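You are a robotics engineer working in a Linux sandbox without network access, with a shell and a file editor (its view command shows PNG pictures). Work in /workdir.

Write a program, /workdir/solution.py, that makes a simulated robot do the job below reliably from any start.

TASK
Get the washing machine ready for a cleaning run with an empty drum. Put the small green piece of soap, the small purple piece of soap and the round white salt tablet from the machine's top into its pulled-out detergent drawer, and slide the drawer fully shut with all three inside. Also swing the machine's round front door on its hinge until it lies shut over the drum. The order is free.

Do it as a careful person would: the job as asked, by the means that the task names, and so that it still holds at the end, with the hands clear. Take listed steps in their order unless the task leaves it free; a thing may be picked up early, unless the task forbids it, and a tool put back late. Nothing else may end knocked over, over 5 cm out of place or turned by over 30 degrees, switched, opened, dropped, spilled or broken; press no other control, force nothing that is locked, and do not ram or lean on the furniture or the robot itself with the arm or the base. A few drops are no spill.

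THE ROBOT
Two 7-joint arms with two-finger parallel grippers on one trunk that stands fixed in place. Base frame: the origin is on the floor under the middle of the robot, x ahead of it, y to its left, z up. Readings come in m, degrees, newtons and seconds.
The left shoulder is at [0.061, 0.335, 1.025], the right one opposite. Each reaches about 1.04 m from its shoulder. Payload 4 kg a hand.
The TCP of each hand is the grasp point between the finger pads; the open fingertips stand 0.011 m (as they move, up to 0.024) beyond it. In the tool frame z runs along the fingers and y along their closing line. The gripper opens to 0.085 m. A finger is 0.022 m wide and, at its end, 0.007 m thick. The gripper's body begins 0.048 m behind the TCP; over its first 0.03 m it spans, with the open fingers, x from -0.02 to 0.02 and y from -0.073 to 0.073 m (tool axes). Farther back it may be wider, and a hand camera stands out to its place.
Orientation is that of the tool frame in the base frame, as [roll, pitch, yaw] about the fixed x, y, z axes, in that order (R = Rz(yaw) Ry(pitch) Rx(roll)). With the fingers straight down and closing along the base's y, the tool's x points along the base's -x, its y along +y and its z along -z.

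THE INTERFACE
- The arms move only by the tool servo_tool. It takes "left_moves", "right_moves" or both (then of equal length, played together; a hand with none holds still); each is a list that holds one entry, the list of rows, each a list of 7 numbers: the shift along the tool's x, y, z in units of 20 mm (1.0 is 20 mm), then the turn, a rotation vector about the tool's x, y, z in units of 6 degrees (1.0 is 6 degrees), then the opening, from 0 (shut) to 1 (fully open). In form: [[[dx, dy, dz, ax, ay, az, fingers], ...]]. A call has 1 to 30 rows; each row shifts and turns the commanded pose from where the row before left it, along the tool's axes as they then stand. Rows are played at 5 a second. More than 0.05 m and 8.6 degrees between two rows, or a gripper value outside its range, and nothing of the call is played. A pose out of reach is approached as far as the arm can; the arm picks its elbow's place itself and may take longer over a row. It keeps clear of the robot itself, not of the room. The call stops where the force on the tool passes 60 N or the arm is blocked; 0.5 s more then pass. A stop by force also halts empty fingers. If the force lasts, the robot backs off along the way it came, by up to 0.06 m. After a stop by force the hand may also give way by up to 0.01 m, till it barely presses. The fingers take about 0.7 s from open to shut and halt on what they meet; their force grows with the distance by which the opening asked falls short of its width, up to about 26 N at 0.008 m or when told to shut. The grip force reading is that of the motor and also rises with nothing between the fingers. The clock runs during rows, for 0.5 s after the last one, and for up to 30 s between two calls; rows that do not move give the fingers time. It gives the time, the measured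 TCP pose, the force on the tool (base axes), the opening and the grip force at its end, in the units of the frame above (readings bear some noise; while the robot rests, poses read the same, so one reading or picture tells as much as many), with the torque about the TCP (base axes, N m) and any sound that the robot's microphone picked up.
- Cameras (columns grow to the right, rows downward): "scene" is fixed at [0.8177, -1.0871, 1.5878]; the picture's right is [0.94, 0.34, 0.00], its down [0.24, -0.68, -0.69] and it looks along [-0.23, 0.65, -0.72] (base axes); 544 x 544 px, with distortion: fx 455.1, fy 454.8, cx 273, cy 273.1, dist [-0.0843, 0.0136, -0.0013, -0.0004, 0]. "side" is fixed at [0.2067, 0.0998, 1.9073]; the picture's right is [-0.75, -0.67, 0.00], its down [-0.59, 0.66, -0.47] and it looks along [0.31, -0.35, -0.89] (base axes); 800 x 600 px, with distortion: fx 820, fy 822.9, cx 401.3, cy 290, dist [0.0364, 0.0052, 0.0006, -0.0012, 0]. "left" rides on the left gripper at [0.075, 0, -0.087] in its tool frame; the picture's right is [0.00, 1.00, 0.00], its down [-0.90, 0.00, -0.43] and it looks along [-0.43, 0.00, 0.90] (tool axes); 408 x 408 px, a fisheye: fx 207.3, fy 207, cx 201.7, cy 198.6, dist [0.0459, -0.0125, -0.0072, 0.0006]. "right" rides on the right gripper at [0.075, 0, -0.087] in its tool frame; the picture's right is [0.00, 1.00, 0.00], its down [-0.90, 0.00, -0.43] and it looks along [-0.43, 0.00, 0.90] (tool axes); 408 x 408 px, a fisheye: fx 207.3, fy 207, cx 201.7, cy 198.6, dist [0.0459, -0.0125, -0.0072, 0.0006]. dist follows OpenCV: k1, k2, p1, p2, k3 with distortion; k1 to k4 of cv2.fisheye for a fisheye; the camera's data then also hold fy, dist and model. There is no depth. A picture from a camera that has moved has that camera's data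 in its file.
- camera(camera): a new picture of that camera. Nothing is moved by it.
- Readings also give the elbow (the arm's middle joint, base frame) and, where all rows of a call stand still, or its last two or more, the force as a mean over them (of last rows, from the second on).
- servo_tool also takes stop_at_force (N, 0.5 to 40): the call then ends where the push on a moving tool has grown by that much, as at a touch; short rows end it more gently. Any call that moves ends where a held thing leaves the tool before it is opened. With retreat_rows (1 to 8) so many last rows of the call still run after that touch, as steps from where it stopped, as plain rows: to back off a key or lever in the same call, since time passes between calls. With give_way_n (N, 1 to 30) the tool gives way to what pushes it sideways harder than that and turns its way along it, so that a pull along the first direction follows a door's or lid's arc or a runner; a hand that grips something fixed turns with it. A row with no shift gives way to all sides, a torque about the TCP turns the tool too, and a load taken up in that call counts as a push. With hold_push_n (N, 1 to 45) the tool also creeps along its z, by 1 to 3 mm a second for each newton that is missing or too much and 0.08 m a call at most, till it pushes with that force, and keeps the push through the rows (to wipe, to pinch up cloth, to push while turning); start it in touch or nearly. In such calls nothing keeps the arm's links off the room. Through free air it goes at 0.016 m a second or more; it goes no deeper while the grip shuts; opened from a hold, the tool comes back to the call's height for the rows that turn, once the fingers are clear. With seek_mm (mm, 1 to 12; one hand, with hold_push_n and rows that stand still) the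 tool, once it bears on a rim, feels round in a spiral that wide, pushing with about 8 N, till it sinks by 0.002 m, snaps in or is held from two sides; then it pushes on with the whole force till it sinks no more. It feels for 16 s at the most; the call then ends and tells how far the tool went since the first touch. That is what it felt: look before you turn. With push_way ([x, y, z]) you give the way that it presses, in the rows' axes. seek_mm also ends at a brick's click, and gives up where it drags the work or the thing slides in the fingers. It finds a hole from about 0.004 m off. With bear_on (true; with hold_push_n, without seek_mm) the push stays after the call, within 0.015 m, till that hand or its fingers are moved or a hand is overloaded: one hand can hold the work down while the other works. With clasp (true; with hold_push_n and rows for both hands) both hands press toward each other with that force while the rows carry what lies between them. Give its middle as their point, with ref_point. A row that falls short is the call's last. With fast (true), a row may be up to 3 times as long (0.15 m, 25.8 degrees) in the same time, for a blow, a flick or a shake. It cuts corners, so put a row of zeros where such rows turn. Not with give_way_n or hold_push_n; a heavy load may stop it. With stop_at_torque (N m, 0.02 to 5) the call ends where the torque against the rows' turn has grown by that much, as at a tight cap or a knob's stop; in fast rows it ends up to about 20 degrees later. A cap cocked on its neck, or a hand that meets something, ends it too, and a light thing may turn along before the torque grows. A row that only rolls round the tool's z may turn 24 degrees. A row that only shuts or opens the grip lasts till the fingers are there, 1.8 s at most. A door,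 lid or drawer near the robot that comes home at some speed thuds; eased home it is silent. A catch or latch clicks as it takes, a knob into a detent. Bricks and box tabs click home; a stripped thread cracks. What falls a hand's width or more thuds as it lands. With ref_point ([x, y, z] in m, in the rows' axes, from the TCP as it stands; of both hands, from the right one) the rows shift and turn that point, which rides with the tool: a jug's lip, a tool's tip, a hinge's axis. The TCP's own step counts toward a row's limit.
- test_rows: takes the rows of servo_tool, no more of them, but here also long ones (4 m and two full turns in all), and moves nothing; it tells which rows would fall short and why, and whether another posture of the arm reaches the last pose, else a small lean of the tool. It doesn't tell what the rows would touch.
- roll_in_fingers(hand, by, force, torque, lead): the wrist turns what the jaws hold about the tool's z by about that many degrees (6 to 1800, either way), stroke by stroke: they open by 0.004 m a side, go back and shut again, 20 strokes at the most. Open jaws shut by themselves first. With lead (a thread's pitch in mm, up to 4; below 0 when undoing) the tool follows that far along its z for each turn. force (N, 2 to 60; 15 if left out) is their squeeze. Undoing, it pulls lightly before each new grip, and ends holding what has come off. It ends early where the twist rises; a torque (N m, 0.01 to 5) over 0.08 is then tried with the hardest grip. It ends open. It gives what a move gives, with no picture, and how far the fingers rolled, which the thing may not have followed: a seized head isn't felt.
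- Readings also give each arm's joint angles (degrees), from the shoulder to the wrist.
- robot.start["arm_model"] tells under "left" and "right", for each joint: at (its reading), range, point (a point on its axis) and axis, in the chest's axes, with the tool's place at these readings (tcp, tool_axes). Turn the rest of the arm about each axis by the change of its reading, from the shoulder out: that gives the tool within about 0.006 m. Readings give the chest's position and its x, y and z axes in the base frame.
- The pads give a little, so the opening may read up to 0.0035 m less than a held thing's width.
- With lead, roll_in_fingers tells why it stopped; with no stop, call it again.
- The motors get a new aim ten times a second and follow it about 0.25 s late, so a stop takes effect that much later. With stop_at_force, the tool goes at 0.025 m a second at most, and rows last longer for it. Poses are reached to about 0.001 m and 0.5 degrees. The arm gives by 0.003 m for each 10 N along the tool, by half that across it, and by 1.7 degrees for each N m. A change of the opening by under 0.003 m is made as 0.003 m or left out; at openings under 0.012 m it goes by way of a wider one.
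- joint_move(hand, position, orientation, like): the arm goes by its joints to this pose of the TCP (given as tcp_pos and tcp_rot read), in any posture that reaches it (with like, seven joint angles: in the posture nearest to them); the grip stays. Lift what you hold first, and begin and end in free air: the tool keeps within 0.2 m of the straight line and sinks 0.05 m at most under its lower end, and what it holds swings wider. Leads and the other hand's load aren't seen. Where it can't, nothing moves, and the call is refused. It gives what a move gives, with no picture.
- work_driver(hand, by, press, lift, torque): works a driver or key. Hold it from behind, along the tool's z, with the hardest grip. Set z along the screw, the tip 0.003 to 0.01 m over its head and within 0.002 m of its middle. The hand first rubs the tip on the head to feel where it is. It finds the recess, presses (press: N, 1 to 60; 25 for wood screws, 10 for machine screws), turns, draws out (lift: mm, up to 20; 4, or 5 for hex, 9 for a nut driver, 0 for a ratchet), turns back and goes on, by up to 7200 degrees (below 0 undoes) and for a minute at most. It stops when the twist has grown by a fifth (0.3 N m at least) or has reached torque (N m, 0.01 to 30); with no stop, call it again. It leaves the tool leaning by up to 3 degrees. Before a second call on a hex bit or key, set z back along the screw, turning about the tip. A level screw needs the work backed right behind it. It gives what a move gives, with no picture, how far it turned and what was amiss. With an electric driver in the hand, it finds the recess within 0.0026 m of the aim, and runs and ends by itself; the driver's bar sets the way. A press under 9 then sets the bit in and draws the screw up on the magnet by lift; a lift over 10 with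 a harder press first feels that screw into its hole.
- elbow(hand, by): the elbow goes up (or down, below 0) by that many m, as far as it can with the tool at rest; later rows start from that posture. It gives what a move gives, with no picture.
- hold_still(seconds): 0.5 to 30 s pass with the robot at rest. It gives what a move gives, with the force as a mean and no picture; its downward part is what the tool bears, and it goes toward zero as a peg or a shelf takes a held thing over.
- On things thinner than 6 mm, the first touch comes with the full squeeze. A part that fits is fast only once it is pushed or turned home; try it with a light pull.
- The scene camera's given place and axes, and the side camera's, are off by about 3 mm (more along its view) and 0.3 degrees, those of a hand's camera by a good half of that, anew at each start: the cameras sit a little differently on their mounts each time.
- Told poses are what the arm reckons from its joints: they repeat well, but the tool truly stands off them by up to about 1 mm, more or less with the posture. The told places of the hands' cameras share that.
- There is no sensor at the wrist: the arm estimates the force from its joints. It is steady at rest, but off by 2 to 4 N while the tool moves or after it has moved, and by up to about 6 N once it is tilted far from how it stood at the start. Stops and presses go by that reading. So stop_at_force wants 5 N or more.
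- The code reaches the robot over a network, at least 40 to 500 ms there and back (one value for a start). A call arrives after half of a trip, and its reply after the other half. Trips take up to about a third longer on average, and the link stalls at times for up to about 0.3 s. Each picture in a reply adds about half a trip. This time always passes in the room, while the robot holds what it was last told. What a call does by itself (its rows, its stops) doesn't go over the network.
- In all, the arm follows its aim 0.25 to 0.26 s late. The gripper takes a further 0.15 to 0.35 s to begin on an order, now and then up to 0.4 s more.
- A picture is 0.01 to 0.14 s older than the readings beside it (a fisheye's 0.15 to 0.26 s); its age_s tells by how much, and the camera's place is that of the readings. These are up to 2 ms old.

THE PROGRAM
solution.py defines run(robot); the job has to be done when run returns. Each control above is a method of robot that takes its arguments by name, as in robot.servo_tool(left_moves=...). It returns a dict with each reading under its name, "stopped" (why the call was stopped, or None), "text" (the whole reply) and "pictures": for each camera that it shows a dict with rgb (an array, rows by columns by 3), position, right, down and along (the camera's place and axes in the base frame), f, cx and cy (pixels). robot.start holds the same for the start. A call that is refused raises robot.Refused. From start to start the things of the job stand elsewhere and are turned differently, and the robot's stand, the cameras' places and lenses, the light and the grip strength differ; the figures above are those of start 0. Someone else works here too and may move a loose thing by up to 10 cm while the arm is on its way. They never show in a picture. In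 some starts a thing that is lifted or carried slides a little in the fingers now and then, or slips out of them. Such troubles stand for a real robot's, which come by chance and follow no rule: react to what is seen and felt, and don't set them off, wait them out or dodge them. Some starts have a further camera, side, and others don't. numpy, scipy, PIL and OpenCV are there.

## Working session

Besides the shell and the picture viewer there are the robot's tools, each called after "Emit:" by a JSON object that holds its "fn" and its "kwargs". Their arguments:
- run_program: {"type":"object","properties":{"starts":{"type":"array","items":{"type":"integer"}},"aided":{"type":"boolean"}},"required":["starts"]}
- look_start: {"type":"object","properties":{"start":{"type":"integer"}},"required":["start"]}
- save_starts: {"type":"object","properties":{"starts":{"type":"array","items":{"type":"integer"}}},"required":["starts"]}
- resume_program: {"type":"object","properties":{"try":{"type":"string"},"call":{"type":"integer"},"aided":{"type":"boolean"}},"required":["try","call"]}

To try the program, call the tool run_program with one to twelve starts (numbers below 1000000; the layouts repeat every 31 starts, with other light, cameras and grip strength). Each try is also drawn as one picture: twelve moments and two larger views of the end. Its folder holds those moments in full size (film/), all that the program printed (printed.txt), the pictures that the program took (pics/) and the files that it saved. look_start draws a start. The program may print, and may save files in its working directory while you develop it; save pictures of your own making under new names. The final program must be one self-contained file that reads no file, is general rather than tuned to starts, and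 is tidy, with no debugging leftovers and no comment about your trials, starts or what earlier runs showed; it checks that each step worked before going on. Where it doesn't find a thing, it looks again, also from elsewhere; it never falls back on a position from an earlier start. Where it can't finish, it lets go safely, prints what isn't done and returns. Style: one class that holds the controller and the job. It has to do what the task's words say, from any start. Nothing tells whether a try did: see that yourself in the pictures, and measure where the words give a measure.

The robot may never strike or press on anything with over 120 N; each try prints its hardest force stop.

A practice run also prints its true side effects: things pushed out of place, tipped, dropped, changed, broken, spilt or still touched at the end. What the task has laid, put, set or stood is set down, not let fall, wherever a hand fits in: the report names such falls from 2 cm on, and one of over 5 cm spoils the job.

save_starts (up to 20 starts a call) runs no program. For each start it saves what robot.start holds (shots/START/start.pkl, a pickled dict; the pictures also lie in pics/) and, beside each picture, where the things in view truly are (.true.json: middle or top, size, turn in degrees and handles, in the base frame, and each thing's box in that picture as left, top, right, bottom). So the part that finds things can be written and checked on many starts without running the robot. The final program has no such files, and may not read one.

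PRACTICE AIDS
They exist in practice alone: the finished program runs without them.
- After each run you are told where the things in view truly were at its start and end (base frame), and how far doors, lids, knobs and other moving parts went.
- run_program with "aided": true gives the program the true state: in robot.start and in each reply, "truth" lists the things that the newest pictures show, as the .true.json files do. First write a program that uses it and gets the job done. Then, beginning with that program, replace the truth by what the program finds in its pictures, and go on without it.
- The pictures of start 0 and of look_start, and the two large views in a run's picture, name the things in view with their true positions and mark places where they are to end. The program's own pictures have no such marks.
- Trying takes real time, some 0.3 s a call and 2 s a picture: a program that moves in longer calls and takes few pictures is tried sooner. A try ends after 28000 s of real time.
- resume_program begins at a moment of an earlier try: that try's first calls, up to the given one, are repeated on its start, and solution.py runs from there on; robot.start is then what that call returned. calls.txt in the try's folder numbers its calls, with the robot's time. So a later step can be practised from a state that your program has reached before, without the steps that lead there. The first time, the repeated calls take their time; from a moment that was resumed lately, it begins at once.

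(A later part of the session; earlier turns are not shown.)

```bash
cd /workdir; cat > summ.py <<'E'
import pickle, json, glob, os, numpy as np
for s in sorted(int(x) for x in os.listdir('shots')):
    d=pickle.load(open(f'shots/{s}/start.pkl','rb'))
    th=json.load(open(f'shots/{s}/pics/000_scene.true.json'))['things']
    print('==',s, list(d['pictures']), 'R',d['right_tcp_pos'],d['right_tcp_rot'],'L',d['left_tcp_pos'],'chest',d['chest position'], 'scene',d['pictures']['scene']['position'], 'side', d['pictures']['side']['position'] if 'side' in d['pictures'] else None)
    for t in th:
        t=dict(t); t.pop('box',None)
        print('   ',t.pop('name'),' '.join(f'{k}={v}' for k,v in t.items() if k not in('moves','shut_open')))
E
python3 summ.py | head -170
```

```text
== 0 ['scene', 'right', 'left', 'side'] R [0.4099, -0.4298, 1.1353] [180.0, 0.1, -180.0] L [0.5193, 0.451, 1.0933] chest [-0.0002, -0.0, 1.0251] scene [ 0.8177 -1.0871  1.5878] side [0.2067 0.0998 1.9073]
    salt tablet centre=[0.718, -0.1, 0.858] size=[0.027, 0.027, 0.016] yaw=-121.0 tilt=0 foot_top_z=[0.85, 0.866]
    detergent drawer top=[0.519, -0.339, 0.72] size=[0.16, 0.13] yaw=-45.0
    soap end centre=[0.841, -0.109, 0.857] size=[0.043, 0.025, 0.014] yaw=-52.0 tilt=0 foot_top_z=[0.85, 0.864]
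    soap end centre=[0.928, -0.277, 0.857] size=[0.036, 0.03, 0.013] yaw=-54.0 tilt=0 foot_top_z=[0.85, 0.863]
    detergent drawer centre=[0.506, -0.352, 0.748] handles=[[0.443, -0.415, 0.727]] axis=[-0.71, -0.71, 0.0] now=0.15
    washing machine door centre=[0.483, -0.493, 0.44] handles=[[0.39, -0.701, 0.44]] axis=[0.0, 0.0, -1.0] pivot=[0.527, -0.272, 0.44] now=60.0
    iron plug centre=[0.581, 0.197, 0.948] size=[0.036, 0.04, 0.04] yaw=-135.0 tilt=90 foot_top_z=[0.928, 0.968]
== 1 ['scene', 'right', 'left', 'side'] R [0.4127, -0.4483, 1.1324] [-179.9, 0.1, 180.0] L [0.3986, 0.4186, 1.1323] chest [0.0001, -0.0001, 1.0247] scene [ 1.243  -0.8788  1.3498] side [ 0.3023 -0.021   2.2911]
    salt tablet centre=[0.767, -0.071, 0.858] size=[0.027, 0.027, 0.016] yaw=-12.0 tilt=0 foot_top_z=[0.85, 0.866]
    detergent drawer top=[0.519, -0.269, 0.72] size=[0.16, 0.13] yaw=-45.0
    soap end centre=[0.734, 0.064, 0.857] size=[0.043, 0.025, 0.014] yaw=-174.0 tilt=0 foot_top_z=[0.85, 0.864]
    soap end centre=[0.679, -0.201, 0.857] size=[0.036, 0.03, 0.013] yaw=-24.0 tilt=0 foot_top_z=[0.85, 0.863]
    detergent drawer centre=[0.506, -0.281, 0.748] handles=[[0.443, -0.344, 0.727]] axis=[-0.71, -0.71, 0.0] now=0.15
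    washing machine door centre=[0.483, -0.422, 0.44] handles=[[0.39, -0.631, 0.44]] axis=[0.0, 0.0, -1.0] pivot=[0.527, -0.201, 0.44] now=60.0
    iron plug centre=[0.581, 0.268, 0.948] size=[0.036, 0.04, 0.04] yaw=-135.0 tilt=90 foot_top_z=[0.928, 0.968]
== 2 ['scene', 'right', 'left', 'side'] R [0.4062, -0.4802, 1.0869] [180.0, 0.0, 179.9] L [0.4516, -0.0861, 1.0717] chest [0.0, 0.0001, 1.0249] scene [ 0.8517 -1.0785  1.2374] side [ 0.3628 -0.5059  1.7024]
    salt tablet centre=[0.511, -0.144, 0.858] size=[0.027, 0.027, 0.016] yaw=80.0 tilt=0 foot_top_z=[0.85, 0.866]
    detergent drawer top=[0.448, -0.269, 0.72] size=[0.16, 0.13] yaw=-45.0
    soap end centre=[0.621, -0.182, 0.857] size=[0.043, 0.025, 0.014] yaw=-123.0 tilt=0 foot_top_z=[0.85, 0.864]
    soap end centre=[0.668, 0.026, 0.857] size=[0.036, 0.03, 0.013] yaw=51.0 tilt=0 foot_top_z=[0.85, 0.863]
    detergent drawer centre=[0.436, -0.281, 0.748] handles=[[0.373, -0.344, 0.727]] axis=[-0.71, -0.71, 0.0] now=0.15
    washing machine door centre=[0.412, -0.422, 0.44] handles=[[0.319, -0.631, 0.44]] axis=[0.0, 0.0, -1.0] pivot=[0.456, -0.201, 0.44] now=60.0
    iron plug centre=[0.51, 0.268, 0.948] size=[0.036, 0.04, 0.04] yaw=-135.0 tilt=90 foot_top_z=[0.928, 0.968]
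    washing machine programme dial centre=[0.646, -0.396, 0.765] handles=[[0.641, -0.402, 0.765]] axis=[0.71, 0.71, 0.0] pivot=[0.653, -0.39, 0.765] now=-0.0
    washing machine cord centre=[0.802, -0.12, 0.83] corners=[[0.587, -0.354, 0.739], [0.99, 0.115, 0.797], [0.989, 0.117, 0.767], [0.581, -0.33, 0.816]] top_z=0.858
== 3 ['scene', 'right', 'left', 'side'] R [0.4482, -0.5656, 1.0432] [-180.0, 0.0, 179.9] L [0.5421, -0.0392, 1.0629] chest [-0.0, 0.0003, 1.0248] scene [ 1.226  -1.1627  1.5704] side [ 1.6647 -1.5911  1.126 ]
    salt tablet centre=[0.622, -0.028, 0.858] size=[0.027, 0.027, 0.016] yaw=113.0 tilt=0 foot_top_z=[0.85, 0.866]
    detergent drawer top=[0.519, -0.269, 0.72] size=[0.16, 0.13] yaw=-45.0
    soap end centre=[0.636, -0.218, 0.857] size=[0.043, 0.025, 0.014] yaw=-17.0 tilt=0 foot_top_z=[0.85, 0.864]
    soap end centre=[0.931, -0.317, 0.857] size=[0.036, 0.03, 0.013] yaw=99.0 tilt=0 foot_top_z=[0.85, 0.863]
    detergent drawer centre=[0.506, -0.282, 0.748] handles=[[0.443, -0.344, 0.727]] axis=[-0.71, -0.71, 0.0] now=0.15
    washing machine door centre=[0.483, -0.422, 0.44] handles=[[0.39, -0.631, 0.44]] axis=[0.0, 0.0, -1.0] pivot=[0.527, -0.202, 0.44] now=60.0
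    iron plug centre=[0.581, 0.268, 0.948] size=[0.036, 0.04, 0.04] yaw=-135.0 tilt=90 foot_top_z=[0.928, 0.968]
    washing machine cord centre=[0.872, -0.12, 0.83] corners=[[0.657, -0.354, 0.739], [1.061, 0.115, 0.797], [1.059, 0.117, 0.767], [0.652, -0.33, 0.816]] top_z=0.858
    washing machine programme dial centre=[0.717, -0.396, 0.765] handles=[[0.711, -0.402, 0.765]] axis=[0.71, 0.71, 0.0] pivot=[0.723, -0.39, 0.765] now=-0.0
== 4 ['scene', 'right', 'left', 'side'] R [0.3409, -0.4827, 1.0603] [179.9, 0.0, -179.9] L [0.5429, -0.0181, 1.0847] chest [0.0001, -0.0, 1.0248] scene [ 1.0033 -0.9796  1.2444] side [ 0.4915 -0.1856  1.7103]
    salt tablet centre=[0.704, -0.016, 0.858] size=[0.027, 0.027, 0.016] yaw=164.0 tilt=0 foot_top_z=[0.85, 0.866]
    detergent drawer top=[0.484, -0.233, 0.72] size=[0.16, 0.13] yaw=-45.0
    soap end centre=[0.713, 0.064, 0.857] size=[0.043, 0.025, 0.014] yaw=-59.0 tilt=0 foot_top_z=[0.85, 0.864]
    soap end centre=[1.007, -0.287, 0.857] size=[0.036, 0.03, 0.013] yaw=6.0 tilt=0 foot_top_z=[0.85, 0.863]
    detergent drawer centre=[0.471, -0.246, 0.748] handles=[[0.408, -0.309, 0.727]] axis=[-0.71, -0.71, 0.0] now=0.15
    washing machine door centre=[0.447, -0.387, 0.44] handles=[[0.355, -0.595, 0.44]] axis=[0.0, 0.0, -1.0] pivot=[0.491, -0.166, 0.44] now=60.0
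    washing machine cord centre=[0.837, -0.084, 0.83] corners=[[0.622, -0.318, 0.739], [1.026, 0.151, 0.797], [1.024, 0.153, 0.767], [0.616, -0.294, 0.816]] top_z=0.858
== 5 ['scene', 'right', 'left', 'side'] R [0.4811, -0.5697, 1.0504] [180.0, 0.0, 180.0] L [0.4604, 0.0008, 1.1529] chest [-0.0, -0.0001, 1.0248] scene [ 0.9963 -1.0161  1.2549] side [ 0.4594 -0.2784  1.7588]
    salt tablet centre=[0.643, -0.137, 0.858] size=[0.027, 0.027, 0.016] yaw=170.0 tilt=0 foot_top_z=[0.85, 0.866]
    detergent drawer top=[0.519, -0.269, 0.72] size=[0.16, 0.13] yaw=-45.0
    soap end centre=[0.635, -0.014, 0.857] size=[0.043, 0.025, 0.014] yaw=122.0 tilt=4 foot_top_z=[0.848, 0.866]
    soap end centre=[0.826, 0.001, 0.857] size=[0.036, 0.03, 0.013] yaw=-69.0 tilt=0 foot_top_z=[0.85, 0.863]
    detergent drawer centre=[0.506, -0.282, 0.748] handles=[[0.443, -0.344, 0.727]] axis=[-0.71, -0.71, 0.0] now=0.15
    washing machine door centre=[0.483, -0.422, 0.44] handles=[[0.39, -0.631, 0.44]] axis=[0.0, 0.0, -1.0] pivot=[0.527, -0.202, 0.44] now=60.0
    iron plug centre=[0.581, 0.268, 0.948] size=[0.036, 0.04, 0.04] yaw=-135.0 tilt=90 foot_top_z=[0.928, 0.968]
    washing machine programme dial centre=[0.717, -0.396, 0.765] handles=[[0.711, -0.402, 0.765]] axis=[0.71, 0.71, 0.0] pivot=[0.723, -0.39, 0.765] now=-0.0
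    washing machine temperature button centre=[0.792, -0.462, 0.752] handles=[[0.79, -0.465, 0.752]] axis=[0.71, 0.71, 0.0] now=-0.0
== 6 ['scene', 'right', 'left'] R [0.5182, -0.4286, 1.0584] [-179.9, 0.0, 179.9] L [0.4594, -0.0197, 1.1521] chest [-0.0, -0.0002, 1.025] scene [ 1.1475 -0.9414  1.3952] side None
    salt tablet centre=[0.819, 0.142, 0.858] size=[0.027, 0.027, 0.016] yaw=-98.0 tilt=0 foot_top_z=[0.85, 0.866]
    detergent drawer top=[0.519, -0.269, 0.72] size=[0.16, 0.13] yaw=-45.0
    soap end centre=[0.89, 0.098, 0.857] size=[0.043, 0.025, 0.014] yaw=63.0 tilt=0 foot_top_z=[0.85, 0.864]
    soap end centre=[0.855, 0.031, 0.857] size=[0.036, 0.03, 0.013] yaw=95.0 tilt=0 foot_top_z=[0.85, 0.863]
    detergent drawer centre=[0.506, -0.281, 0.748] handles=[[0.443, -0.344, 0.727]] axis=[-0.71, -0.71, 0.0] now=0.15
    washing machine door centre=[0.483, -0.422, 0.44] handles=[[0.39, -0.631, 0.44]] axis=[0.0, 0.0, -1.0] pivot=[0.527, -0.201, 0.44] now=60.0
    washing machine programme dial centre=[0.717, -0.396, 0.765] handles=[[0.711, -0.402, 0.765]] axis=[0.71, 0.71, 0.0] pivot=[0.723, -0.39, 0.765] now=-0.0
    iron plug centre=[0.581, 0.268, 0.948] size=[0.036, 0.04, 0.04] yaw=-135.0 tilt=90 foot_top_z=[0.928, 0.968]
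    washing machine plug centre=[0.65, -0.338, 0.685] size=[0.036, 0.04, 0.04] yaw=-149.0 tilt=95 foot_top_z=[0.663, 0.706]
    washing machine temperature button centre=[0.792, -0.462, 0.752] handles=[[0.79, -0.464, 0.752]] axis=[0.71, 0.71, 0.0] now=-0.0
== 7 ['scene', 'right', 'left', 'side'] R [0.4443, -0.4428, 1.1152] [-179.9, 0.0, -180.0] L [0.458, -0.0392, 1.153] chest [0.0001, 0.0001, 1.0248] scene [ 1.1059 -1.2439  1.5689] side [ 0.8865 -0.477   1.7099]
    salt tablet centre=[0.656, -0.086, 0.858] size=[0.027, 0.027, 0.016] yaw=69.0 tilt=0 foot_top_z=[0.85, 0.866]
    detergent drawer top=[0.519, -0.269, 0.72] size=[0.16, 0.13] yaw=-45.0
    soap end centre=[0.682, -0.207, 0.857] size=[0.043, 0.025, 0.014] yaw=99.0 tilt=0 foot_top_z=[0.85, 0.864]
    soap end centre=[0.868, 0.048, 0.857] size=[0.036, 0.03, 0.013] yaw=-2.0 tilt=0 foot_top_z=[0.85, 0.863]
    detergent drawer centre=[0.506, -0.282, 0.748] handles=[[0.443, -0.344, 0.727]] axis=[-0.71, -0.71, 0.0] now=0.15
    washing machine door centre=[0.483, -0.422, 0.44] handles=[[0.39, -0.631, 0.44]] axis=[0.0, 0.0, -1.0] pivot=[0.527, -0.202, 0.44] now=60.0
    iron plug centre=[0.581, 0.268, 0.948] size=[0.036, 0.04, 0.04] yaw=-135.0 tilt=90 foot_top_z=[0.928, 0.968]
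    washing machine programme dial centre=[0.717, -0.396, 0.765] handles=[[0.711, -0.402, 0.765]] axis=[0.71, 0.71, 0.0] pivot=[0.723, -0.39, 0.765] now=-0.0
== 8 ['scene', 'right', 'left', 'side'] R [0.4447, -0.4424, 1.1251] [180.0, 0.1, -180.0] L [0.4578, -0.0446, 1.1525] chest [-0.0002, 0.0001, 1.0248] scene [ 0.923  -0.8129  1.5978] side [ 0.1468 -0.1118  2.1467]
    salt tablet centre=[0.722, 0.139, 0.858] size=[0.027, 0.027, 0.016] yaw=72.0 tilt=0 foot_top_z=[0.85, 0.866]
    detergent drawer top=[0.448, -0.269, 0.72] size=[0.16, 0.13] yaw=-45.0
    soap end centre=[0.808, -0.014, 0.857] size=[0.043, 0.025, 0.014] yaw=-154.0 tilt=0 foot_top_z=[0.85, 0.864]
    soap end centre=[0.656, -0.143, 0.857] size=[0.036, 0.03, 0.013] yaw=-39.0 tilt=0 foot_top_z=[0.85, 0.863]
    detergent drawer centre=[0.435, -0.282, 0.748] handles=[[0.373, -0.344, 0.727]] axis=[-0.71, -0.71, 0.0] now=0.15
    washing machine door centre=[0.412, -0.422, 0.44] handles=[[0.319, -0.631, 0.44]] axis=[0.0, 0.0, -1.0] pivot=[0.456, -0.202, 0.44] now=60.0
    iron plug centre=[0.51, 0.268, 0.948] size=[0.036, 0.04, 0.04] yaw=-135.0 tilt=90 foot_top_z=[0.928, 0.968]
    washing machine programme dial centre=[0.646, -0.396, 0.765] handles=[[0.64, -0.402, 0.765]] axis=[0.71, 0.71, 0.0] pivot=[0.653, -0.39, 0.765] now=-0.0
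== 9 ['scene', 'right', 'left', 'side'] R [0.2681, -0.3737, 1.1201] [180.0, 0.0, -180.0] L [0.5199, 0.4491, 1.0448] chest [0.0001, 0.0001, 1.0247] scene [ 1.4642 -0.8345  1.7735] side [ 0.2288 -0.0283  1.9006]
    salt tablet centre=[0.796, -0.102, 0.858] size=[0.027, 0.027, 0.016] yaw=174.0 tilt=0 foot_top_z=[0.85, 0.866]
    detergent drawer top=[0.519, -0.269, 0.72] size=[0.16, 0.13] yaw=-45.0
    soap end centre=[0.701, -0.17, 0.857] size=[0.043, 0.025, 0.014] yaw=33.0 tilt=0 foot_top_z=[0.85, 0.864]
    soap end centre=[0.867, -0.235, 0.857] size=[0.036, 0.03, 0.013] yaw=91.0 tilt=0 foot_top_z=[0.85, 0.863]
    detergent drawer centre=[0.506, -0.281, 0.748] handles=[[0.443, -0.344, 0.727]] axis=[-0.71, -0.71, 0.0] now=0.15
    washing machine door centre=[0.483, -0.422, 0.44] handles=[[0.39, -0.631, 0.44]] axis=[0.0, 0.0, -1.0] pivot=[0.527, -0.201, 0.44] now=60.0
    iron plug centre=[0.581, 0.268, 0.948] size=[0.036, 0.04, 0.04] yaw=-135.0 tilt=90 foot_top_z=[0.928, 0.968]
== 10 ['scene', 'right', 'left', 'side'] R [0.3892, -0.4632, 1.1521] [180.0, 0.1, 179.8] L [0.4592, -0.0248, 1.1519] chest [0.0, 0.0001, 1.0248] scene [ 1.0844 -0.9975  1.3317] side [ 0.8329 -0.5446  1.7636]
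    salt tablet centre=[0.711, -0.071, 0.858] size=[0.027, 0.027, 0.016] yaw=72.0 tilt=0 foot_top_z=[0.85, 0.866]
    detergent drawer top=[0.448, -0.269, 0.72] size=[0.16, 0.13] yaw=-45.0
    soap end centre=[0.791, 0.094, 0.857] size=[0.043, 0.025, 0.014] yaw=149.0 tilt=0 foot_top_z=[0.85, 0.864]
    soap end centre=[0.729, -0.275, 0.857] size=[0.036, 0.03, 0.013] yaw=102.0 tilt=0 foot_top_z=[0.85, 0.863]
    detergent drawer centre=[0.435, -0.282, 0.748] handles=[[0.373, -0.344, 0.727]] axis=[-0.71, -0.71, 0.0] now=0.15
    washing machine door centre=[0.412, -0.422, 0.44] handles=[[0.319, -0.631, 0.44]] axis=[0.0, 0.0, -1.0] pivot=[0.456, -0.202, 0.44] now=60.0
    iron plug centre=[0.51, 0.268, 0.948] size=[0.036, 0.04, 0.04] yaw=-135.0 tilt=90 foot_top_z=[0.928, 0.968]
== 11 ['scene', 'right', 'left', 'side'] R [0.4704, -0.4901, 1.1093] [180.0, 0.1, 180.0] L [0.5433, -0.012, 1.0823] chest [0.0, 0.0, 1.0249] scene [ 0.9459 -0.7729  1.5752] side [ 1.4728 -1.4776  1.6868]
    salt tablet centre=[0.692, -0.11, 0.858] size=[0.027, 0.027, 0.016] yaw=157.0 tilt=0 foot_top_z=[0.85, 0.866]
    detergent drawer top=[0.448, -0.269, 0.72] size=[0.16, 0.13] yaw=-45.0
    soap end centre=[0.868, 0.106, 0.857] size=[0.043, 0.025, 0.014] yaw=-135.0 tilt=0 foot_top_z=[0.85, 0.864]
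    soap end centre=[0.661, -0.067, 0.857] size=[0.036, 0.03, 0.013] yaw=-65.0 tilt=0 foot_top_z=[0.85, 0.863]
    detergent drawer centre=[0.435, -0.282, 0.748] handles=[[0.373, -0.344, 0.727]] axis=[-0.71, -0.71, 0.0] now=0.15
    washing machine door centre=[0.412, -0.422, 0.44] handles=[[0.319, -0.631, 0.44]] axis=[0.0, 0.0, -1.0] pivot=[0.456, -0.202, 0.44] now=60.0
    washing machine cord centre=[0.802, -0.12, 0.83] corners=[[0.587, -0.354, 0.739], [0.99, 0.115, 0.797], [0.989, 0.117, 0.767], [0.581, -0.33, 0.816]] top_z=0.858
    washing machine programme dial centre=[0.646, -0.396, 0.765] handles=[[0.64, -0.402, 0.765]] axis=[0.71, 0.71, 0.0] pivot=[0.653, -0.39, 0.765] now=-0.0
    washing machine temperature button centre=[0.721, -0.462, 0.752] handles=[[0.719, -0.465, 0.752]] axis=[0.71, 0.71, 0.0] now=-0.0
== 12 ['scene', 'right', 'left', 'side'] R [0.4124, -0.4722, 1.0927] [-180.0, 0.0, -179.9] L [0.3979, 0.4194, 1.1398] chest [0.0001, -0.0001, 1.0249] scene [ 1.4458 -0.9714  1.6321] side [-0.0961  0.062   2.2042]
    salt tablet centre=[0.727, -0.255, 0.858] size=[0.027, 0.027, 0.016] yaw=58.0 tilt=0 foot_top_z=[0.85, 0.866]
    detergent drawer top=[0.448, -0.269, 0.72] size=[0.16, 0.13] yaw=-45.0
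    soap end centre=[0.898, -0.123, 0.857] size=[0.043, 0.025, 0.014] yaw=-5.0 tilt=0 foot_top_z=[0.85, 0.864]
    soap end centre=[0.793, -0.269, 0.857] size=[0.036, 0.03, 0.013] yaw=-149.0 tilt=0 foot_top_z=[0.85, 0.863]
    detergent drawer centre=[0.435, -0.282, 0.748] handles=[[0.373, -0.344, 0.727]] axis=[-0.71, -0.71, 0.0] now=0.15
    washing machine door centre=[0.412, -0.422, 0.44] handles=[[0.319, -0.631, 0.44]] axis=[0.0, 0.0, -1.0] pivot=[0.456, -0.202, 0.44] now=60.0
    iron plug centre=[0.51, 0.268, 0.948] size=[0.036, 0.04, 0.04] yaw=-135.0 tilt=90 foot_top_z=[0.928, 0.968]
    washing machine programme dial centre=[0.646, -0.396, 0.765] handles=[[0.64, -0.402, 0.765]] axis=[0.71, 0.71, 0.0] pivot=[0.653, -0.39, 0.765] now=-0.0
== 13 ['scene', 'right', 'left', 'side'] R [0.4064, -0.4354, 1.1279] [-180.0, 0.1, 180.0] L [0.3969, 0.4253, 1.1469] chest [-0.0, -0.0002, 1.0248] scene [ 1.0806 -0.7047  1.6408] side [ 0.2499 -0.0348  1.9208]
    salt tablet centre=[0.814, -0.269, 0.858] size=[0.027, 0.027, 0.016] yaw=-37.0 tilt=0 foot_top_z=[0.85, 0.866]
    detergent drawer top=[0.519, -0.269, 0.72] size=[0.16, 0.13] yaw=-45.0
    soap end centre=[0.882, -0.225, 0.857] size=[0.043, 0.025, 0.014] yaw=60.0 tilt=0 foot_top_z=[0.85, 0.864]
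    soap end centre=[0.915, 0.027, 0.857] size=[0.036, 0.03, 0.013] yaw=88.0 tilt=0 foot_top_z=[0.85, 0.863]
    detergent drawer centre=[0.506, -0.281, 0.748] handles=[[0.443, -0.344, 0.727]] axis=[-0.71, -0.71, 0.0] now=0.15
    washing machine door centre=[0.483, -0.422, 0.44] handles=[[0.39, -0.631, 0.44]] axis=[0.0, 0.0, -1.0] pivot=[0.527, -0.201, 0.44] now=60.0
    iron plug centre=[0.581, 0.268, 0.948] size=[0.036, 0.04, 0.04] yaw=-135.0 tilt=90 foot_top_z=[0.928, 0.968]
== 14 ['scene', 'right', 'left', 'side'] R [0.5031, -0.56, 1.0456] [-179.9, 0.1, -179.9] L [0.5397, -0.0618, 1.0723] chest [0.0001, 0.0001, 1.0248] scene [ 1.0708 -0.8302  1.545 ] side [ 0.4431 -0.2236  1.7688]
    salt tablet centre=[0.795, -0.342, 0.858] size=[0.027, 0.027, 0.016] yaw=82.0 tilt=0 foot_top_z=[0.85, 0.866]
    detergent drawer top=[0.519, -0.339, 0.72] size=[0.16, 0.13] yaw=-45.0
    soap end centre=[0.778, -0.093, 0.857] size=[0.043, 0.025, 0.014] yaw=-68.0 tilt=0 foot_top_z=[0.85, 0.864]
    soap end centre=[0.861, -0.473, 0.857] size=[0.036, 0.03, 0.013] yaw=-68.0 tilt=0 foot_top_z=[0.85, 0.863]
    detergent drawer centre=[0.506, -0.352, 0.748] handles=[[0.443, -0.415, 0.727]] axis=[-0.71, -0.71, 0.0] now=0.15
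    washing machine door centre=[0.483, -0.493, 0.44] handles=[[0.39, -0.701, 0.44]] axis=[0.0, 0.0, -1.0] pivot=[0.527, -0.272, 0.44] now=60.0
    iron plug centre=[0.581, 0.197, 0.948] size=[0.036, 0.04, 0.04] yaw=-135.0 tilt=90 foot_top_z=[0.928, 0.968]
    washing machine programme dial centre=[0.717, -0.467, 0.765] handles=[[0.711, -0.472, 0.765]] axis=[0.71, 0.71, 0.0] pivot=[0.723, -0.46, 0.765] now=-0.0
    washing machine plug centre=[0.65, -0.409, 0.685] size=[0.036, 0.04, 0.04] yaw=-149.0 tilt=95 foot_top_z=[0.663, 0.706]
    washing machine cord centre=[0.872, -0.191, 0.83] corners=[[0.657, -0.424, 0.739], [1.061, 0.044, 0.797], [1.059, 0.047, 0.767], [0.652, -0.4, 0.816]] top_z=0.858
== 15 ['scene', 'right', 'left', 'side'] R [0.3784, -0.5163, 1.1323] [-179.9, 0.0, -180.0] L [0.3759, -0.0157, 1.0527] chest [-0.0001, -0.0, 1.0247] scene [ 1.0336 -0.9356  1.3819] side [ 0.3618 -0.3343  1.7507]
    salt tablet centre=[0.505, -0.155, 0.858] size=[0.027, 0.027, 0.016] yaw=118.0 tilt=0 foot_top_z=[0.85, 0.866]
    detergent drawer top=[0.448, -0.339, 0.72] size=[0.16, 0.13] yaw=-45.0
    soap end centre=[0.757, -0.098, 0.857] size=[0.043, 0.025, 0.014] yaw=21.0 tilt=0 foot_top_z=[0.85, 0.864]
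    soap end centre=[0.75, -0.026, 0.857] size=[0.036, 0.03, 0.013] yaw=-87.0 tilt=0 foot_top_z=[0.85, 0.863]
    detergent drawer centre=[0.436, -0.352, 0.748] handles=[[0.373, -0.415, 0.727]] axis=[-0.71, -0.71, 0.0] now=0.15
    washing machine door centre=[0.412, -0.493, 0.44] handles=[[0.319, -0.701, 0.44]] axis=[0.0, 0.0, -1.0] pivot=[0.456, -0.272, 0.44] now=60.0
    iron plug centre=[0.51, 0.197, 0.948] size=[0.036, 0.04, 0.04] yaw=-135.0 tilt=90 foot_top_z=[0.928, 0.968]
== 16 ['scene', 'right', 'left', 'side'] R [0.4666, -0.5526, 1.0463] [180.0, 0.0, -180.0] L [0.4569, -0.0561, 1.1514] chest [0.0001, 0.0, 1.0248] scene [ 1.157  -0.7031  1.3656] side [ 0.7469 -0.3325  1.7064]
    salt tablet centre=[0.665, -0.129, 0.858] size=[0.027, 0.027, 0.016] yaw=130.0 tilt=0 foot_top_z=[0.85, 0.866]
    detergent drawer top=[0.484, -0.233, 0.72] size=[0.16, 0.13] yaw=-45.0
    soap end centre=[0.705, -0.073, 0.857] size=[0.043, 0.025, 0.014] yaw=134.0 tilt=0 foot_top_z=[0.85, 0.864]
    soap end centre=[0.68, 0.008, 0.857] size=[0.036, 0.03, 0.013] yaw=62.0 tilt=0 foot_top_z=[0.85, 0.863]
    detergent drawer centre=[0.471, -0.246, 0.748] handles=[[0.408, -0.309, 0.727]] axis=[-0.71, -0.71, 0.0] now=0.15
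    washing machine door centre=[0.447, -0.387, 0.44] handles=[[0.355, -0.595, 0.44]] axis=[0.0, 0.0, -1.0] pivot=[0.491, -0.166, 0.44] now=60.0
    washing machine programme dial centre=[0.681, -0.361, 0.765] handles=[[0.676, -0.366, 0.765]] axis=[0.71, 0.71, 0.0] pivot=[0.688, -0.354, 0.765] now=-0.0
    iron plug centre=[0.546, 0.303, 0.948] size=[0.036, 0.04, 0.04] yaw=-135.0 tilt=90 foot_top_z=[0.928, 0.968]
    washing machine temperature button centre=[0.757, -0.427, 0.752] handles=[[0.755, -0.429, 0.752]] axis=[0.71, 0.71, 0.0] now=-0.0
== 17 ['scene', 'right', 'left', 'side'] R [0.3048, -0.4496, 1.1448] [179.9, -0.1, 179.8] L [0.5203, 0.4491, 1.0535] chest [-0.0001, 0.0001, 1.0249] scene [ 1.0605 -0.9539  1.4841] side [ 0.2951 -0.0436  1.9209]
    salt tablet centre=[0.72, -0.008, 0.858] size=[0.027, 0.027, 0.016] yaw=-127.0 tilt=0 foot_top_z=[0.85, 0.866]
    detergent drawer top=[0.519, -0.269, 0.72] size=[0.16, 0.13] yaw=-45.0
    soap end centre=[0.652, -0.076, 0.857] size=[0.043, 0.025, 0.014] yaw=62.0 tilt=0 foot_top_z=[0.85, 0.864]
    soap end centre=[0.868, -0.349, 0.857] size=[0.036, 0.03, 0.013] yaw=27.0 tilt=0 foot_top_z=[0.85, 0.863]
    detergent drawer centre=[0.506, -0.282, 0.748] handles=[[0.443, -0.344, 0.727]] axis=[-0.71, -0.71, 0.0] now=0.15
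    washing machine door centre=[0.483, -0.422, 0.44] handles=[[0.39, -0.631, 0.44]] axis=[0.0, 0.0, -1.0] pivot=[0.527, -0.202, 0.44] now=60.0
    iron plug centre=[0.581, 0.268, 0.948] size=[0.036, 0.04, 0.04] yaw=-135.0 tilt=90 foot_top_z=[0.928, 0.968]
== 18 ['scene', 'right', 'left', 'side'] R [0.3926, -0.4292, 1.1317] [179.9, 0.0, -179.9] L [0.458, -0.0434, 1.1524] chest [0.0, -0.0, 1.025] scene [ 1.1661 -0.7304  1.3476] side [ 0.3992 -0.2108  1.7705]
    salt tablet centre=[0.686, -0.039, 0.858] size=[0.027, 0.027, 0.016] yaw=79.0 tilt=0 foot_top_z=[0.85, 0.866]
    detergent drawer top=[0.484, -0.233, 0.72] size=[0.16, 0.13] yaw=-45.0
    soap end centre=[0.607, 0.001, 0.857] size=[0.043, 0.025, 0.014] yaw=103.0 tilt=0 foot_top_z=[0.85, 0.864]
    soap end centre=[0.571, -0.112, 0.857] size=[0.036, 0.03, 0.013] yaw=-151.0 tilt=0 foot_top_z=[0.85, 0.863]
    detergent drawer centre=[0.471, -0.246, 0.748] handles=[[0.408, -0.309, 0.727]] axis=[-0.71, -0.71, 0.0] now=0.15
    washing machine door centre=[0.447, -0.387, 0.44] handles=[[0.355, -0.595, 0.44]] axis=[0.0, 0.0, -1.0] pivot=[0.491, -0.166, 0.44] now=60.0Traceback (most recent call last):
  File "/workdir/summ.py", line 5, in <module>
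    print('==',s, list(d['pictures']), 'R',d['right_tcp_pos'],d['right_tcp_rot'],'L',d['left_tcp_pos'],'chest',d['chest position'], 'scene',d['pictures']['scene']['position'], 'side', d['pictures']['side']['position'] if 'side' in d['pictures'] else None)
    ~~~~~^^^^^^^^^^^^^^^^^^^^^^^^^^^^^^^^^^^^^^^^^^^^^^^^^^^^^^^^^^^^^^^^^^^^^^^^^^^^^^^^^^^^^^^^^^^^^^^^^^^^^^^^^^^^^^^^^^^^^^^^^^^^^^^^^^^^^^^^^^^^^^^^^^^^^^^^^^^^^^^^^^^^^^^^^^^^^^^^^^^^^^^^^^^^^^^^^^^^^^^^^^^^^^^^^^^^^^^^^^^^^^^^^^^^^^^^^^^^^^^^^^^^^^
BrokenPipeError: [Errno 32] Broken pipe
```

```bash
cd /workdir; ls; cat > summ2.py <<'E'
import pickle, json, glob, os, numpy as np
# machine frame: origin at door pivot, u = along front (to the right, seen from front), w = into the machine
for s in sorted(int(x) for x in os.listdir('shots')):
    d=pickle.load(open(f'shots/{s}/start.pkl','rb'))
    th=json.load(open(f'shots/{s}/pics/000_scene.true.json'))['things']
    door=[t for t in th if t['name']=='washing machine door'][0]
    dr=[t for t in th if t['name']=='detergent drawer' and 'axis' in t][0]
    p=np.array(door['pivot'][:2]); w=-np.array(dr['axis'][:2]); w/=np.linalg.norm(w); u=np.array([w[1],-w[0]])
    o=''
    for t in th:
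        if t['name'] in('salt tablet','soap end'):
            c=np.array(t['centre'][:2])-p
            o+=' (%.2f,%.2f t%d)'%(c@u,c@w,t['tilt'])
    print(s,'side' in d['pictures'],p,dr['axis'][:2],dr['now'],door['now'],o,'L',np.round(d['left_tcp_pos'],2),'sc',np.round(d['pictures']['scene']['position'],2),d['pictures']['scene']['rgb'].shape[:2],d['pictures']['right']['rgb'].shape[:2],d['pictures']['right']['f'])
E
python3 summ2.py
```

```text
pics
shots
start0
summ.py
0 True [ 0.527 -0.272] [-0.71, -0.71] 0.15 60.0  (0.01,0.26 t0) (0.11,0.34 t0) (0.29,0.28 t0) L [0.52 0.45 1.09] sc [ 0.82 -1.09  1.59] (544, 544) (408, 408) 207.3
1 True [ 0.527 -0.201] [-0.71, -0.71] 0.15 60.0  (0.08,0.26 t0) (-0.04,0.33 t0) (0.11,0.11 t0) L [0.4  0.42 1.13] sc [ 1.24 -0.88  1.35] (544, 544) (408, 408) 207.3
2 True [ 0.456 -0.201] [-0.71, -0.71] 0.15 60.0  (-0.00,0.08 t0) (0.10,0.13 t0) (-0.01,0.31 t0) L [ 0.45 -0.09  1.07] sc [ 0.85 -1.08  1.24] (544, 544) (408, 408) 207.3
3 True [ 0.527 -0.202] [-0.71, -0.71] 0.15 60.0  (-0.06,0.19 t0) (0.09,0.07 t0) (0.37,0.20 t0) L [ 0.54 -0.04  1.06] sc [ 1.23 -1.16  1.57] (544, 544) (408, 408) 207.3
4 True [ 0.491 -0.166] [-0.71, -0.71] 0.15 60.0  (0.04,0.26 t0) (-0.01,0.32 t0) (0.45,0.28 t0) L [ 0.54 -0.02  1.08] sc [ 1.   -0.98  1.24] (544, 544) (408, 408) 207.3
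5 True [ 0.527 -0.202] [-0.71, -0.71] 0.15 60.0  (0.04,0.13 t0) (-0.06,0.21 t4) (0.07,0.35 t0) L [0.46 0.   1.15] sc [ 1.   -1.02  1.25] (544, 544) (408, 408) 207.3
6 False [ 0.527 -0.201] [-0.71, -0.71] 0.15 60.0  (-0.04,0.45 t0) (0.05,0.47 t0) (0.07,0.40 t0) L [ 0.46 -0.02  1.15] sc [ 1.15 -0.94  1.4 ] (544, 544) (408, 408) 207.3
7 True [ 0.527 -0.202] [-0.71, -0.71] 0.15 60.0  (0.01,0.17 t0) (0.11,0.11 t0) (0.06,0.42 t0) L [ 0.46 -0.04  1.15] sc [ 1.11 -1.24  1.57] (544, 544) (408, 408) 207.3
8 True [ 0.456 -0.202] [-0.71, -0.71] 0.15 60.0  (-0.05,0.43 t0) (0.12,0.38 t0) (0.10,0.18 t0) L [ 0.46 -0.04  1.15] sc [ 0.92 -0.81  1.6 ] (544, 544) (408, 408) 207.3
9 True [ 0.527 -0.201] [-0.71, -0.71] 0.15 60.0  (0.12,0.26 t0) (0.10,0.14 t0) (0.26,0.22 t0) L [0.52 0.45 1.04] sc [ 1.46 -0.83  1.77] (544, 544) (408, 408) 207.3
10 True [ 0.456 -0.202] [-0.71, -0.71] 0.15 60.0  (0.09,0.27 t0) (0.03,0.45 t0) (0.24,0.14 t0) L [ 0.46 -0.02  1.15] sc [ 1.08 -1.    1.33] (544, 544) (408, 408) 207.3
11 True [ 0.456 -0.202] [-0.71, -0.71] 0.15 60.0  (0.10,0.23 t0) (0.07,0.51 t0) (0.05,0.24 t0) L [ 0.54 -0.01  1.08] sc [ 0.95 -0.77  1.58] (544, 544) (408, 408) 207.3
12 True [ 0.456 -0.202] [-0.71, -0.71] 0.15 60.0  (0.23,0.15 t0) (0.26,0.37 t0) (0.29,0.19 t0) L [0.4  0.42 1.14] sc [ 1.45 -0.97  1.63] (544, 544) (408, 408) 207.3
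13 True [ 0.527 -0.201] [-0.71, -0.71] 0.15 60.0  (0.25,0.15 t0) (0.27,0.23 t0) (0.11,0.44 t0) L [0.4  0.43 1.15] sc [ 1.08 -0.7   1.64] (544, 544) (408, 408) 207.3
14 True [ 0.527 -0.272] [-0.71, -0.71] 0.15 60.0  (0.24,0.14 t0) (0.05,0.30 t0) (0.38,0.09 t0) L [ 0.54 -0.06  1.07] sc [ 1.07 -0.83  1.54] (544, 544) (408, 408) 207.3
15 True [ 0.456 -0.272] [-0.71, -0.71] 0.15 60.0  (-0.05,0.12 t0) (0.09,0.34 t0) (0.03,0.38 t0) L [ 0.38 -0.02  1.05] sc [ 1.03 -0.94  1.38] (544, 544) (408, 408) 207.3
16 True [ 0.491 -0.166] [-0.71, -0.71] 0.15 60.0  (0.10,0.15 t0) (0.09,0.22 t0) (0.01,0.26 t0) L [ 0.46 -0.06  1.15] sc [ 1.16 -0.7   1.37] (544, 544) (408, 408) 207.3
17 True [ 0.527 -0.202] [-0.71, -0.71] 0.15 60.0  (-0.00,0.27 t0) (-0.00,0.18 t0) (0.35,0.14 t0) L [0.52 0.45 1.05] sc [ 1.06 -0.95  1.48] (544, 544) (408, 408) 207.3
18 True [ 0.491 -0.166] [-0.71, -0.71] 0.15 60.0  (0.05,0.23 t0) (-0.04,0.20 t0) (0.02,0.09 t0) L [ 0.46 -0.04  1.15] sc [ 1.17 -0.73  1.35] (544, 544) (408, 408) 207.3
19 True [ 0.456 -0.202] [-0.71, -0.71] 0.15 60.0  (-0.00,0.19 t0) (-0.04,0.06 t0) (0.30,0.44 t0) L [ 0.45 -0.07  1.08] sc [ 0.96 -0.62  1.61] (544, 544) (408, 408) 207.3
20 True [ 0.527 -0.201] [-0.71, -0.71] 0.15 60.0  (0.01,0.24 t0) (0.26,0.07 t0) (0.31,0.13 t0) L [0.4  0.42 1.13] sc [ 0.82 -0.79  1.75] (544, 544) (408, 408) 207.3
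21 True [ 0.456 -0.202] [-0.71, -0.71] 0.15 60.0  (0.10,0.24 t0) (0.35,0.17 t0) (0.30,0.39 t0) L [ 0.46 -0.01  1.15] sc [ 1.12 -0.81  1.37] (544, 544) (408, 408) 207.3
22 True [ 0.456 -0.202] [-0.71, -0.71] 0.15 60.0  (-0.03,0.08 t0) (0.11,0.07 t0) (-0.02,0.36 t0) L [ 0.46 -0.06  1.13] sc [ 1.32 -1.02  1.53] (544, 544) (408, 408) 207.3
23 True [ 0.456 -0.201] [-0.71, -0.71] 0.15 60.0  (0.29,0.12 t0) (0.06,0.32 t0) (0.31,0.28 t0) L [ 0.37 -0.05  1.08] sc [ 1.19 -1.24  1.4 ] (544, 544) (408, 408) 207.3
24 True [ 0.456 -0.201] [-0.71, -0.71] 0.15 60.0  (0.26,0.17 t0) (0.10,0.26 t0) (0.37,0.23 t0) L [ 0.54 -0.08  1.05] sc [ 0.75 -0.84  1.58] (544, 544) (408, 408) 207.3
25 True [ 0.456 -0.272] [-0.71, -0.71] 0.15 60.0  (0.10,0.27 t0) (0.08,0.48 t0) (0.11,0.14 t0) L [ 0.46 -0.06  1.15] sc [ 1.05 -0.93  1.51] (544, 544) (408, 408) 207.3
26 True [ 0.527 -0.201] [-0.71, -0.71] 0.15 60.0  (0.02,0.18 t0) (0.09,0.17 t0) (0.04,0.36 t0) L [ 0.54 -0.02  1.08] sc [ 0.96 -0.87  1.47] (544, 544) (408, 408) 207.3
27 True [ 0.562 -0.166] [-0.71, -0.71] 0.15 60.0  (0.02,0.38 t0) (0.05,0.09 t0) (0.01,0.27 t0) L [ 0.37 -0.04  1.06] sc [ 1.2  -1.21  1.63] (544, 544) (408, 408) 207.3
28 True [ 0.491 -0.166] [-0.71, -0.71] 0.15 60.0  (0.09,0.15 t0) (0.02,0.06 t3) (0.26,0.23 t0) L [ 0.54 -0.07  1.02] sc [ 0.93 -0.65  1.57] (544, 544) (408, 408) 207.3
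29 True [ 0.456 -0.202] [-0.71, -0.71] 0.15 60.0  (0.05,0.06 t7) (0.11,0.27 t0) (-0.04,0.27 t0) L [ 0.45 -0.07  1.02] sc [ 1.13 -0.88  1.75] (544, 544) (408, 408) 207.3
30 True [ 0.456 -0.272] [-0.71, -0.71] 0.15 60.0  (0.12,0.19 t0) (-0.04,0.24 t0) (0.06,0.11 t0) L [0.52 0.45 1.07] sc [ 0.89 -0.84  1.73] (544, 544) (408, 408) 207.3
31 True [ 0.527 -0.272] [-0.71, -0.71] 0.15 60.0  (0.01,0.26 t0) (0.11,0.34 t0) (0.29,0.28 t0) L [ 0.46 -0.02  1.15] sc [ 0.87 -0.93  1.57] (544, 544) (408, 408) 207.3
32 True [ 0.527 -0.201] [-0.71, -0.71] 0.15 60.0  (0.08,0.26 t0) (-0.04,0.33 t0) (0.11,0.11 t0) L [ 0.54 -0.03  1.11] sc [ 0.85 -0.93  1.47] (544, 544) (408, 408) 207.3
33 True [ 0.456 -0.201] [-0.71, -0.71] 0.15 60.0  (-0.00,0.08 t0) (0.10,0.13 t0) (-0.01,0.31 t0) L [ 0.45 -0.09  1.07] sc [ 1.05 -0.71  1.45] (544, 544) (408, 408) 207.3
34 True [ 0.527 -0.201] [-0.71, -0.71] 0.15 60.0  (-0.06,0.19 t0) (0.09,0.07 t0) (0.37,0.20 t0) L [ 0.46 -0.06  1.15] sc [ 0.83 -0.85  1.58] (544, 544) (408, 408) 207.3
35 True [ 0.491 -0.166] [-0.71, -0.71] 0.15 60.0  (0.04,0.26 t0) (-0.01,0.32 t0) (0.45,0.28 t0) L [0.4  0.42 1.13] sc [ 1.04 -0.95  1.46] (544, 544) (408, 408) 207.3
36 True [ 0.527 -0.201] [-0.71, -0.71] 0.15 60.0  (0.04,0.13 t0) (-0.06,0.21 t4) (0.07,0.35 t0) L [0.4  0.43 1.15] sc [ 0.77 -1.09  1.52] (544, 544) (408, 408) 207.3
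37 True [ 0.527 -0.201] [-0.71, -0.71] 0.15 60.0  (-0.04,0.45 t0) (0.05,0.47 t0) (0.07,0.40 t0) L [0.46 0.05 1.15] sc [ 1.14 -0.79  1.54] (544, 544) (408, 408) 207.3
38 True [ 0.527 -0.201] [-0.71, -0.71] 0.15 60.0  (0.01,0.17 t0) (0.11,0.11 t0) (0.07,0.42 t0) L [ 0.46 -0.02  1.15] sc [ 0.84 -0.84  1.57] (544, 544) (408, 408) 207.3
39 True [ 0.456 -0.201] [-0.71, -0.71] 0.15 60.0  (-0.05,0.43 t0) (0.12,0.38 t0) (0.10,0.18 t0) L [ 0.54 -0.06  1.07] sc [ 1.21 -0.75  1.41] (544, 544) (408, 408) 207.3
```

```bash
cd /workdir; python3 -c "
import cv2,numpy as np
ims=[cv2.resize(cv2.imread(f'shots/{s}/pics/000_scene.png'),(480,480)) for s in range(1,13)]
cv2.imwrite('m1.png',np.vstack([np.hstack(ims[i*4:i*4+4]) for i in range(3)]))
"
```

```text
(no output)
```

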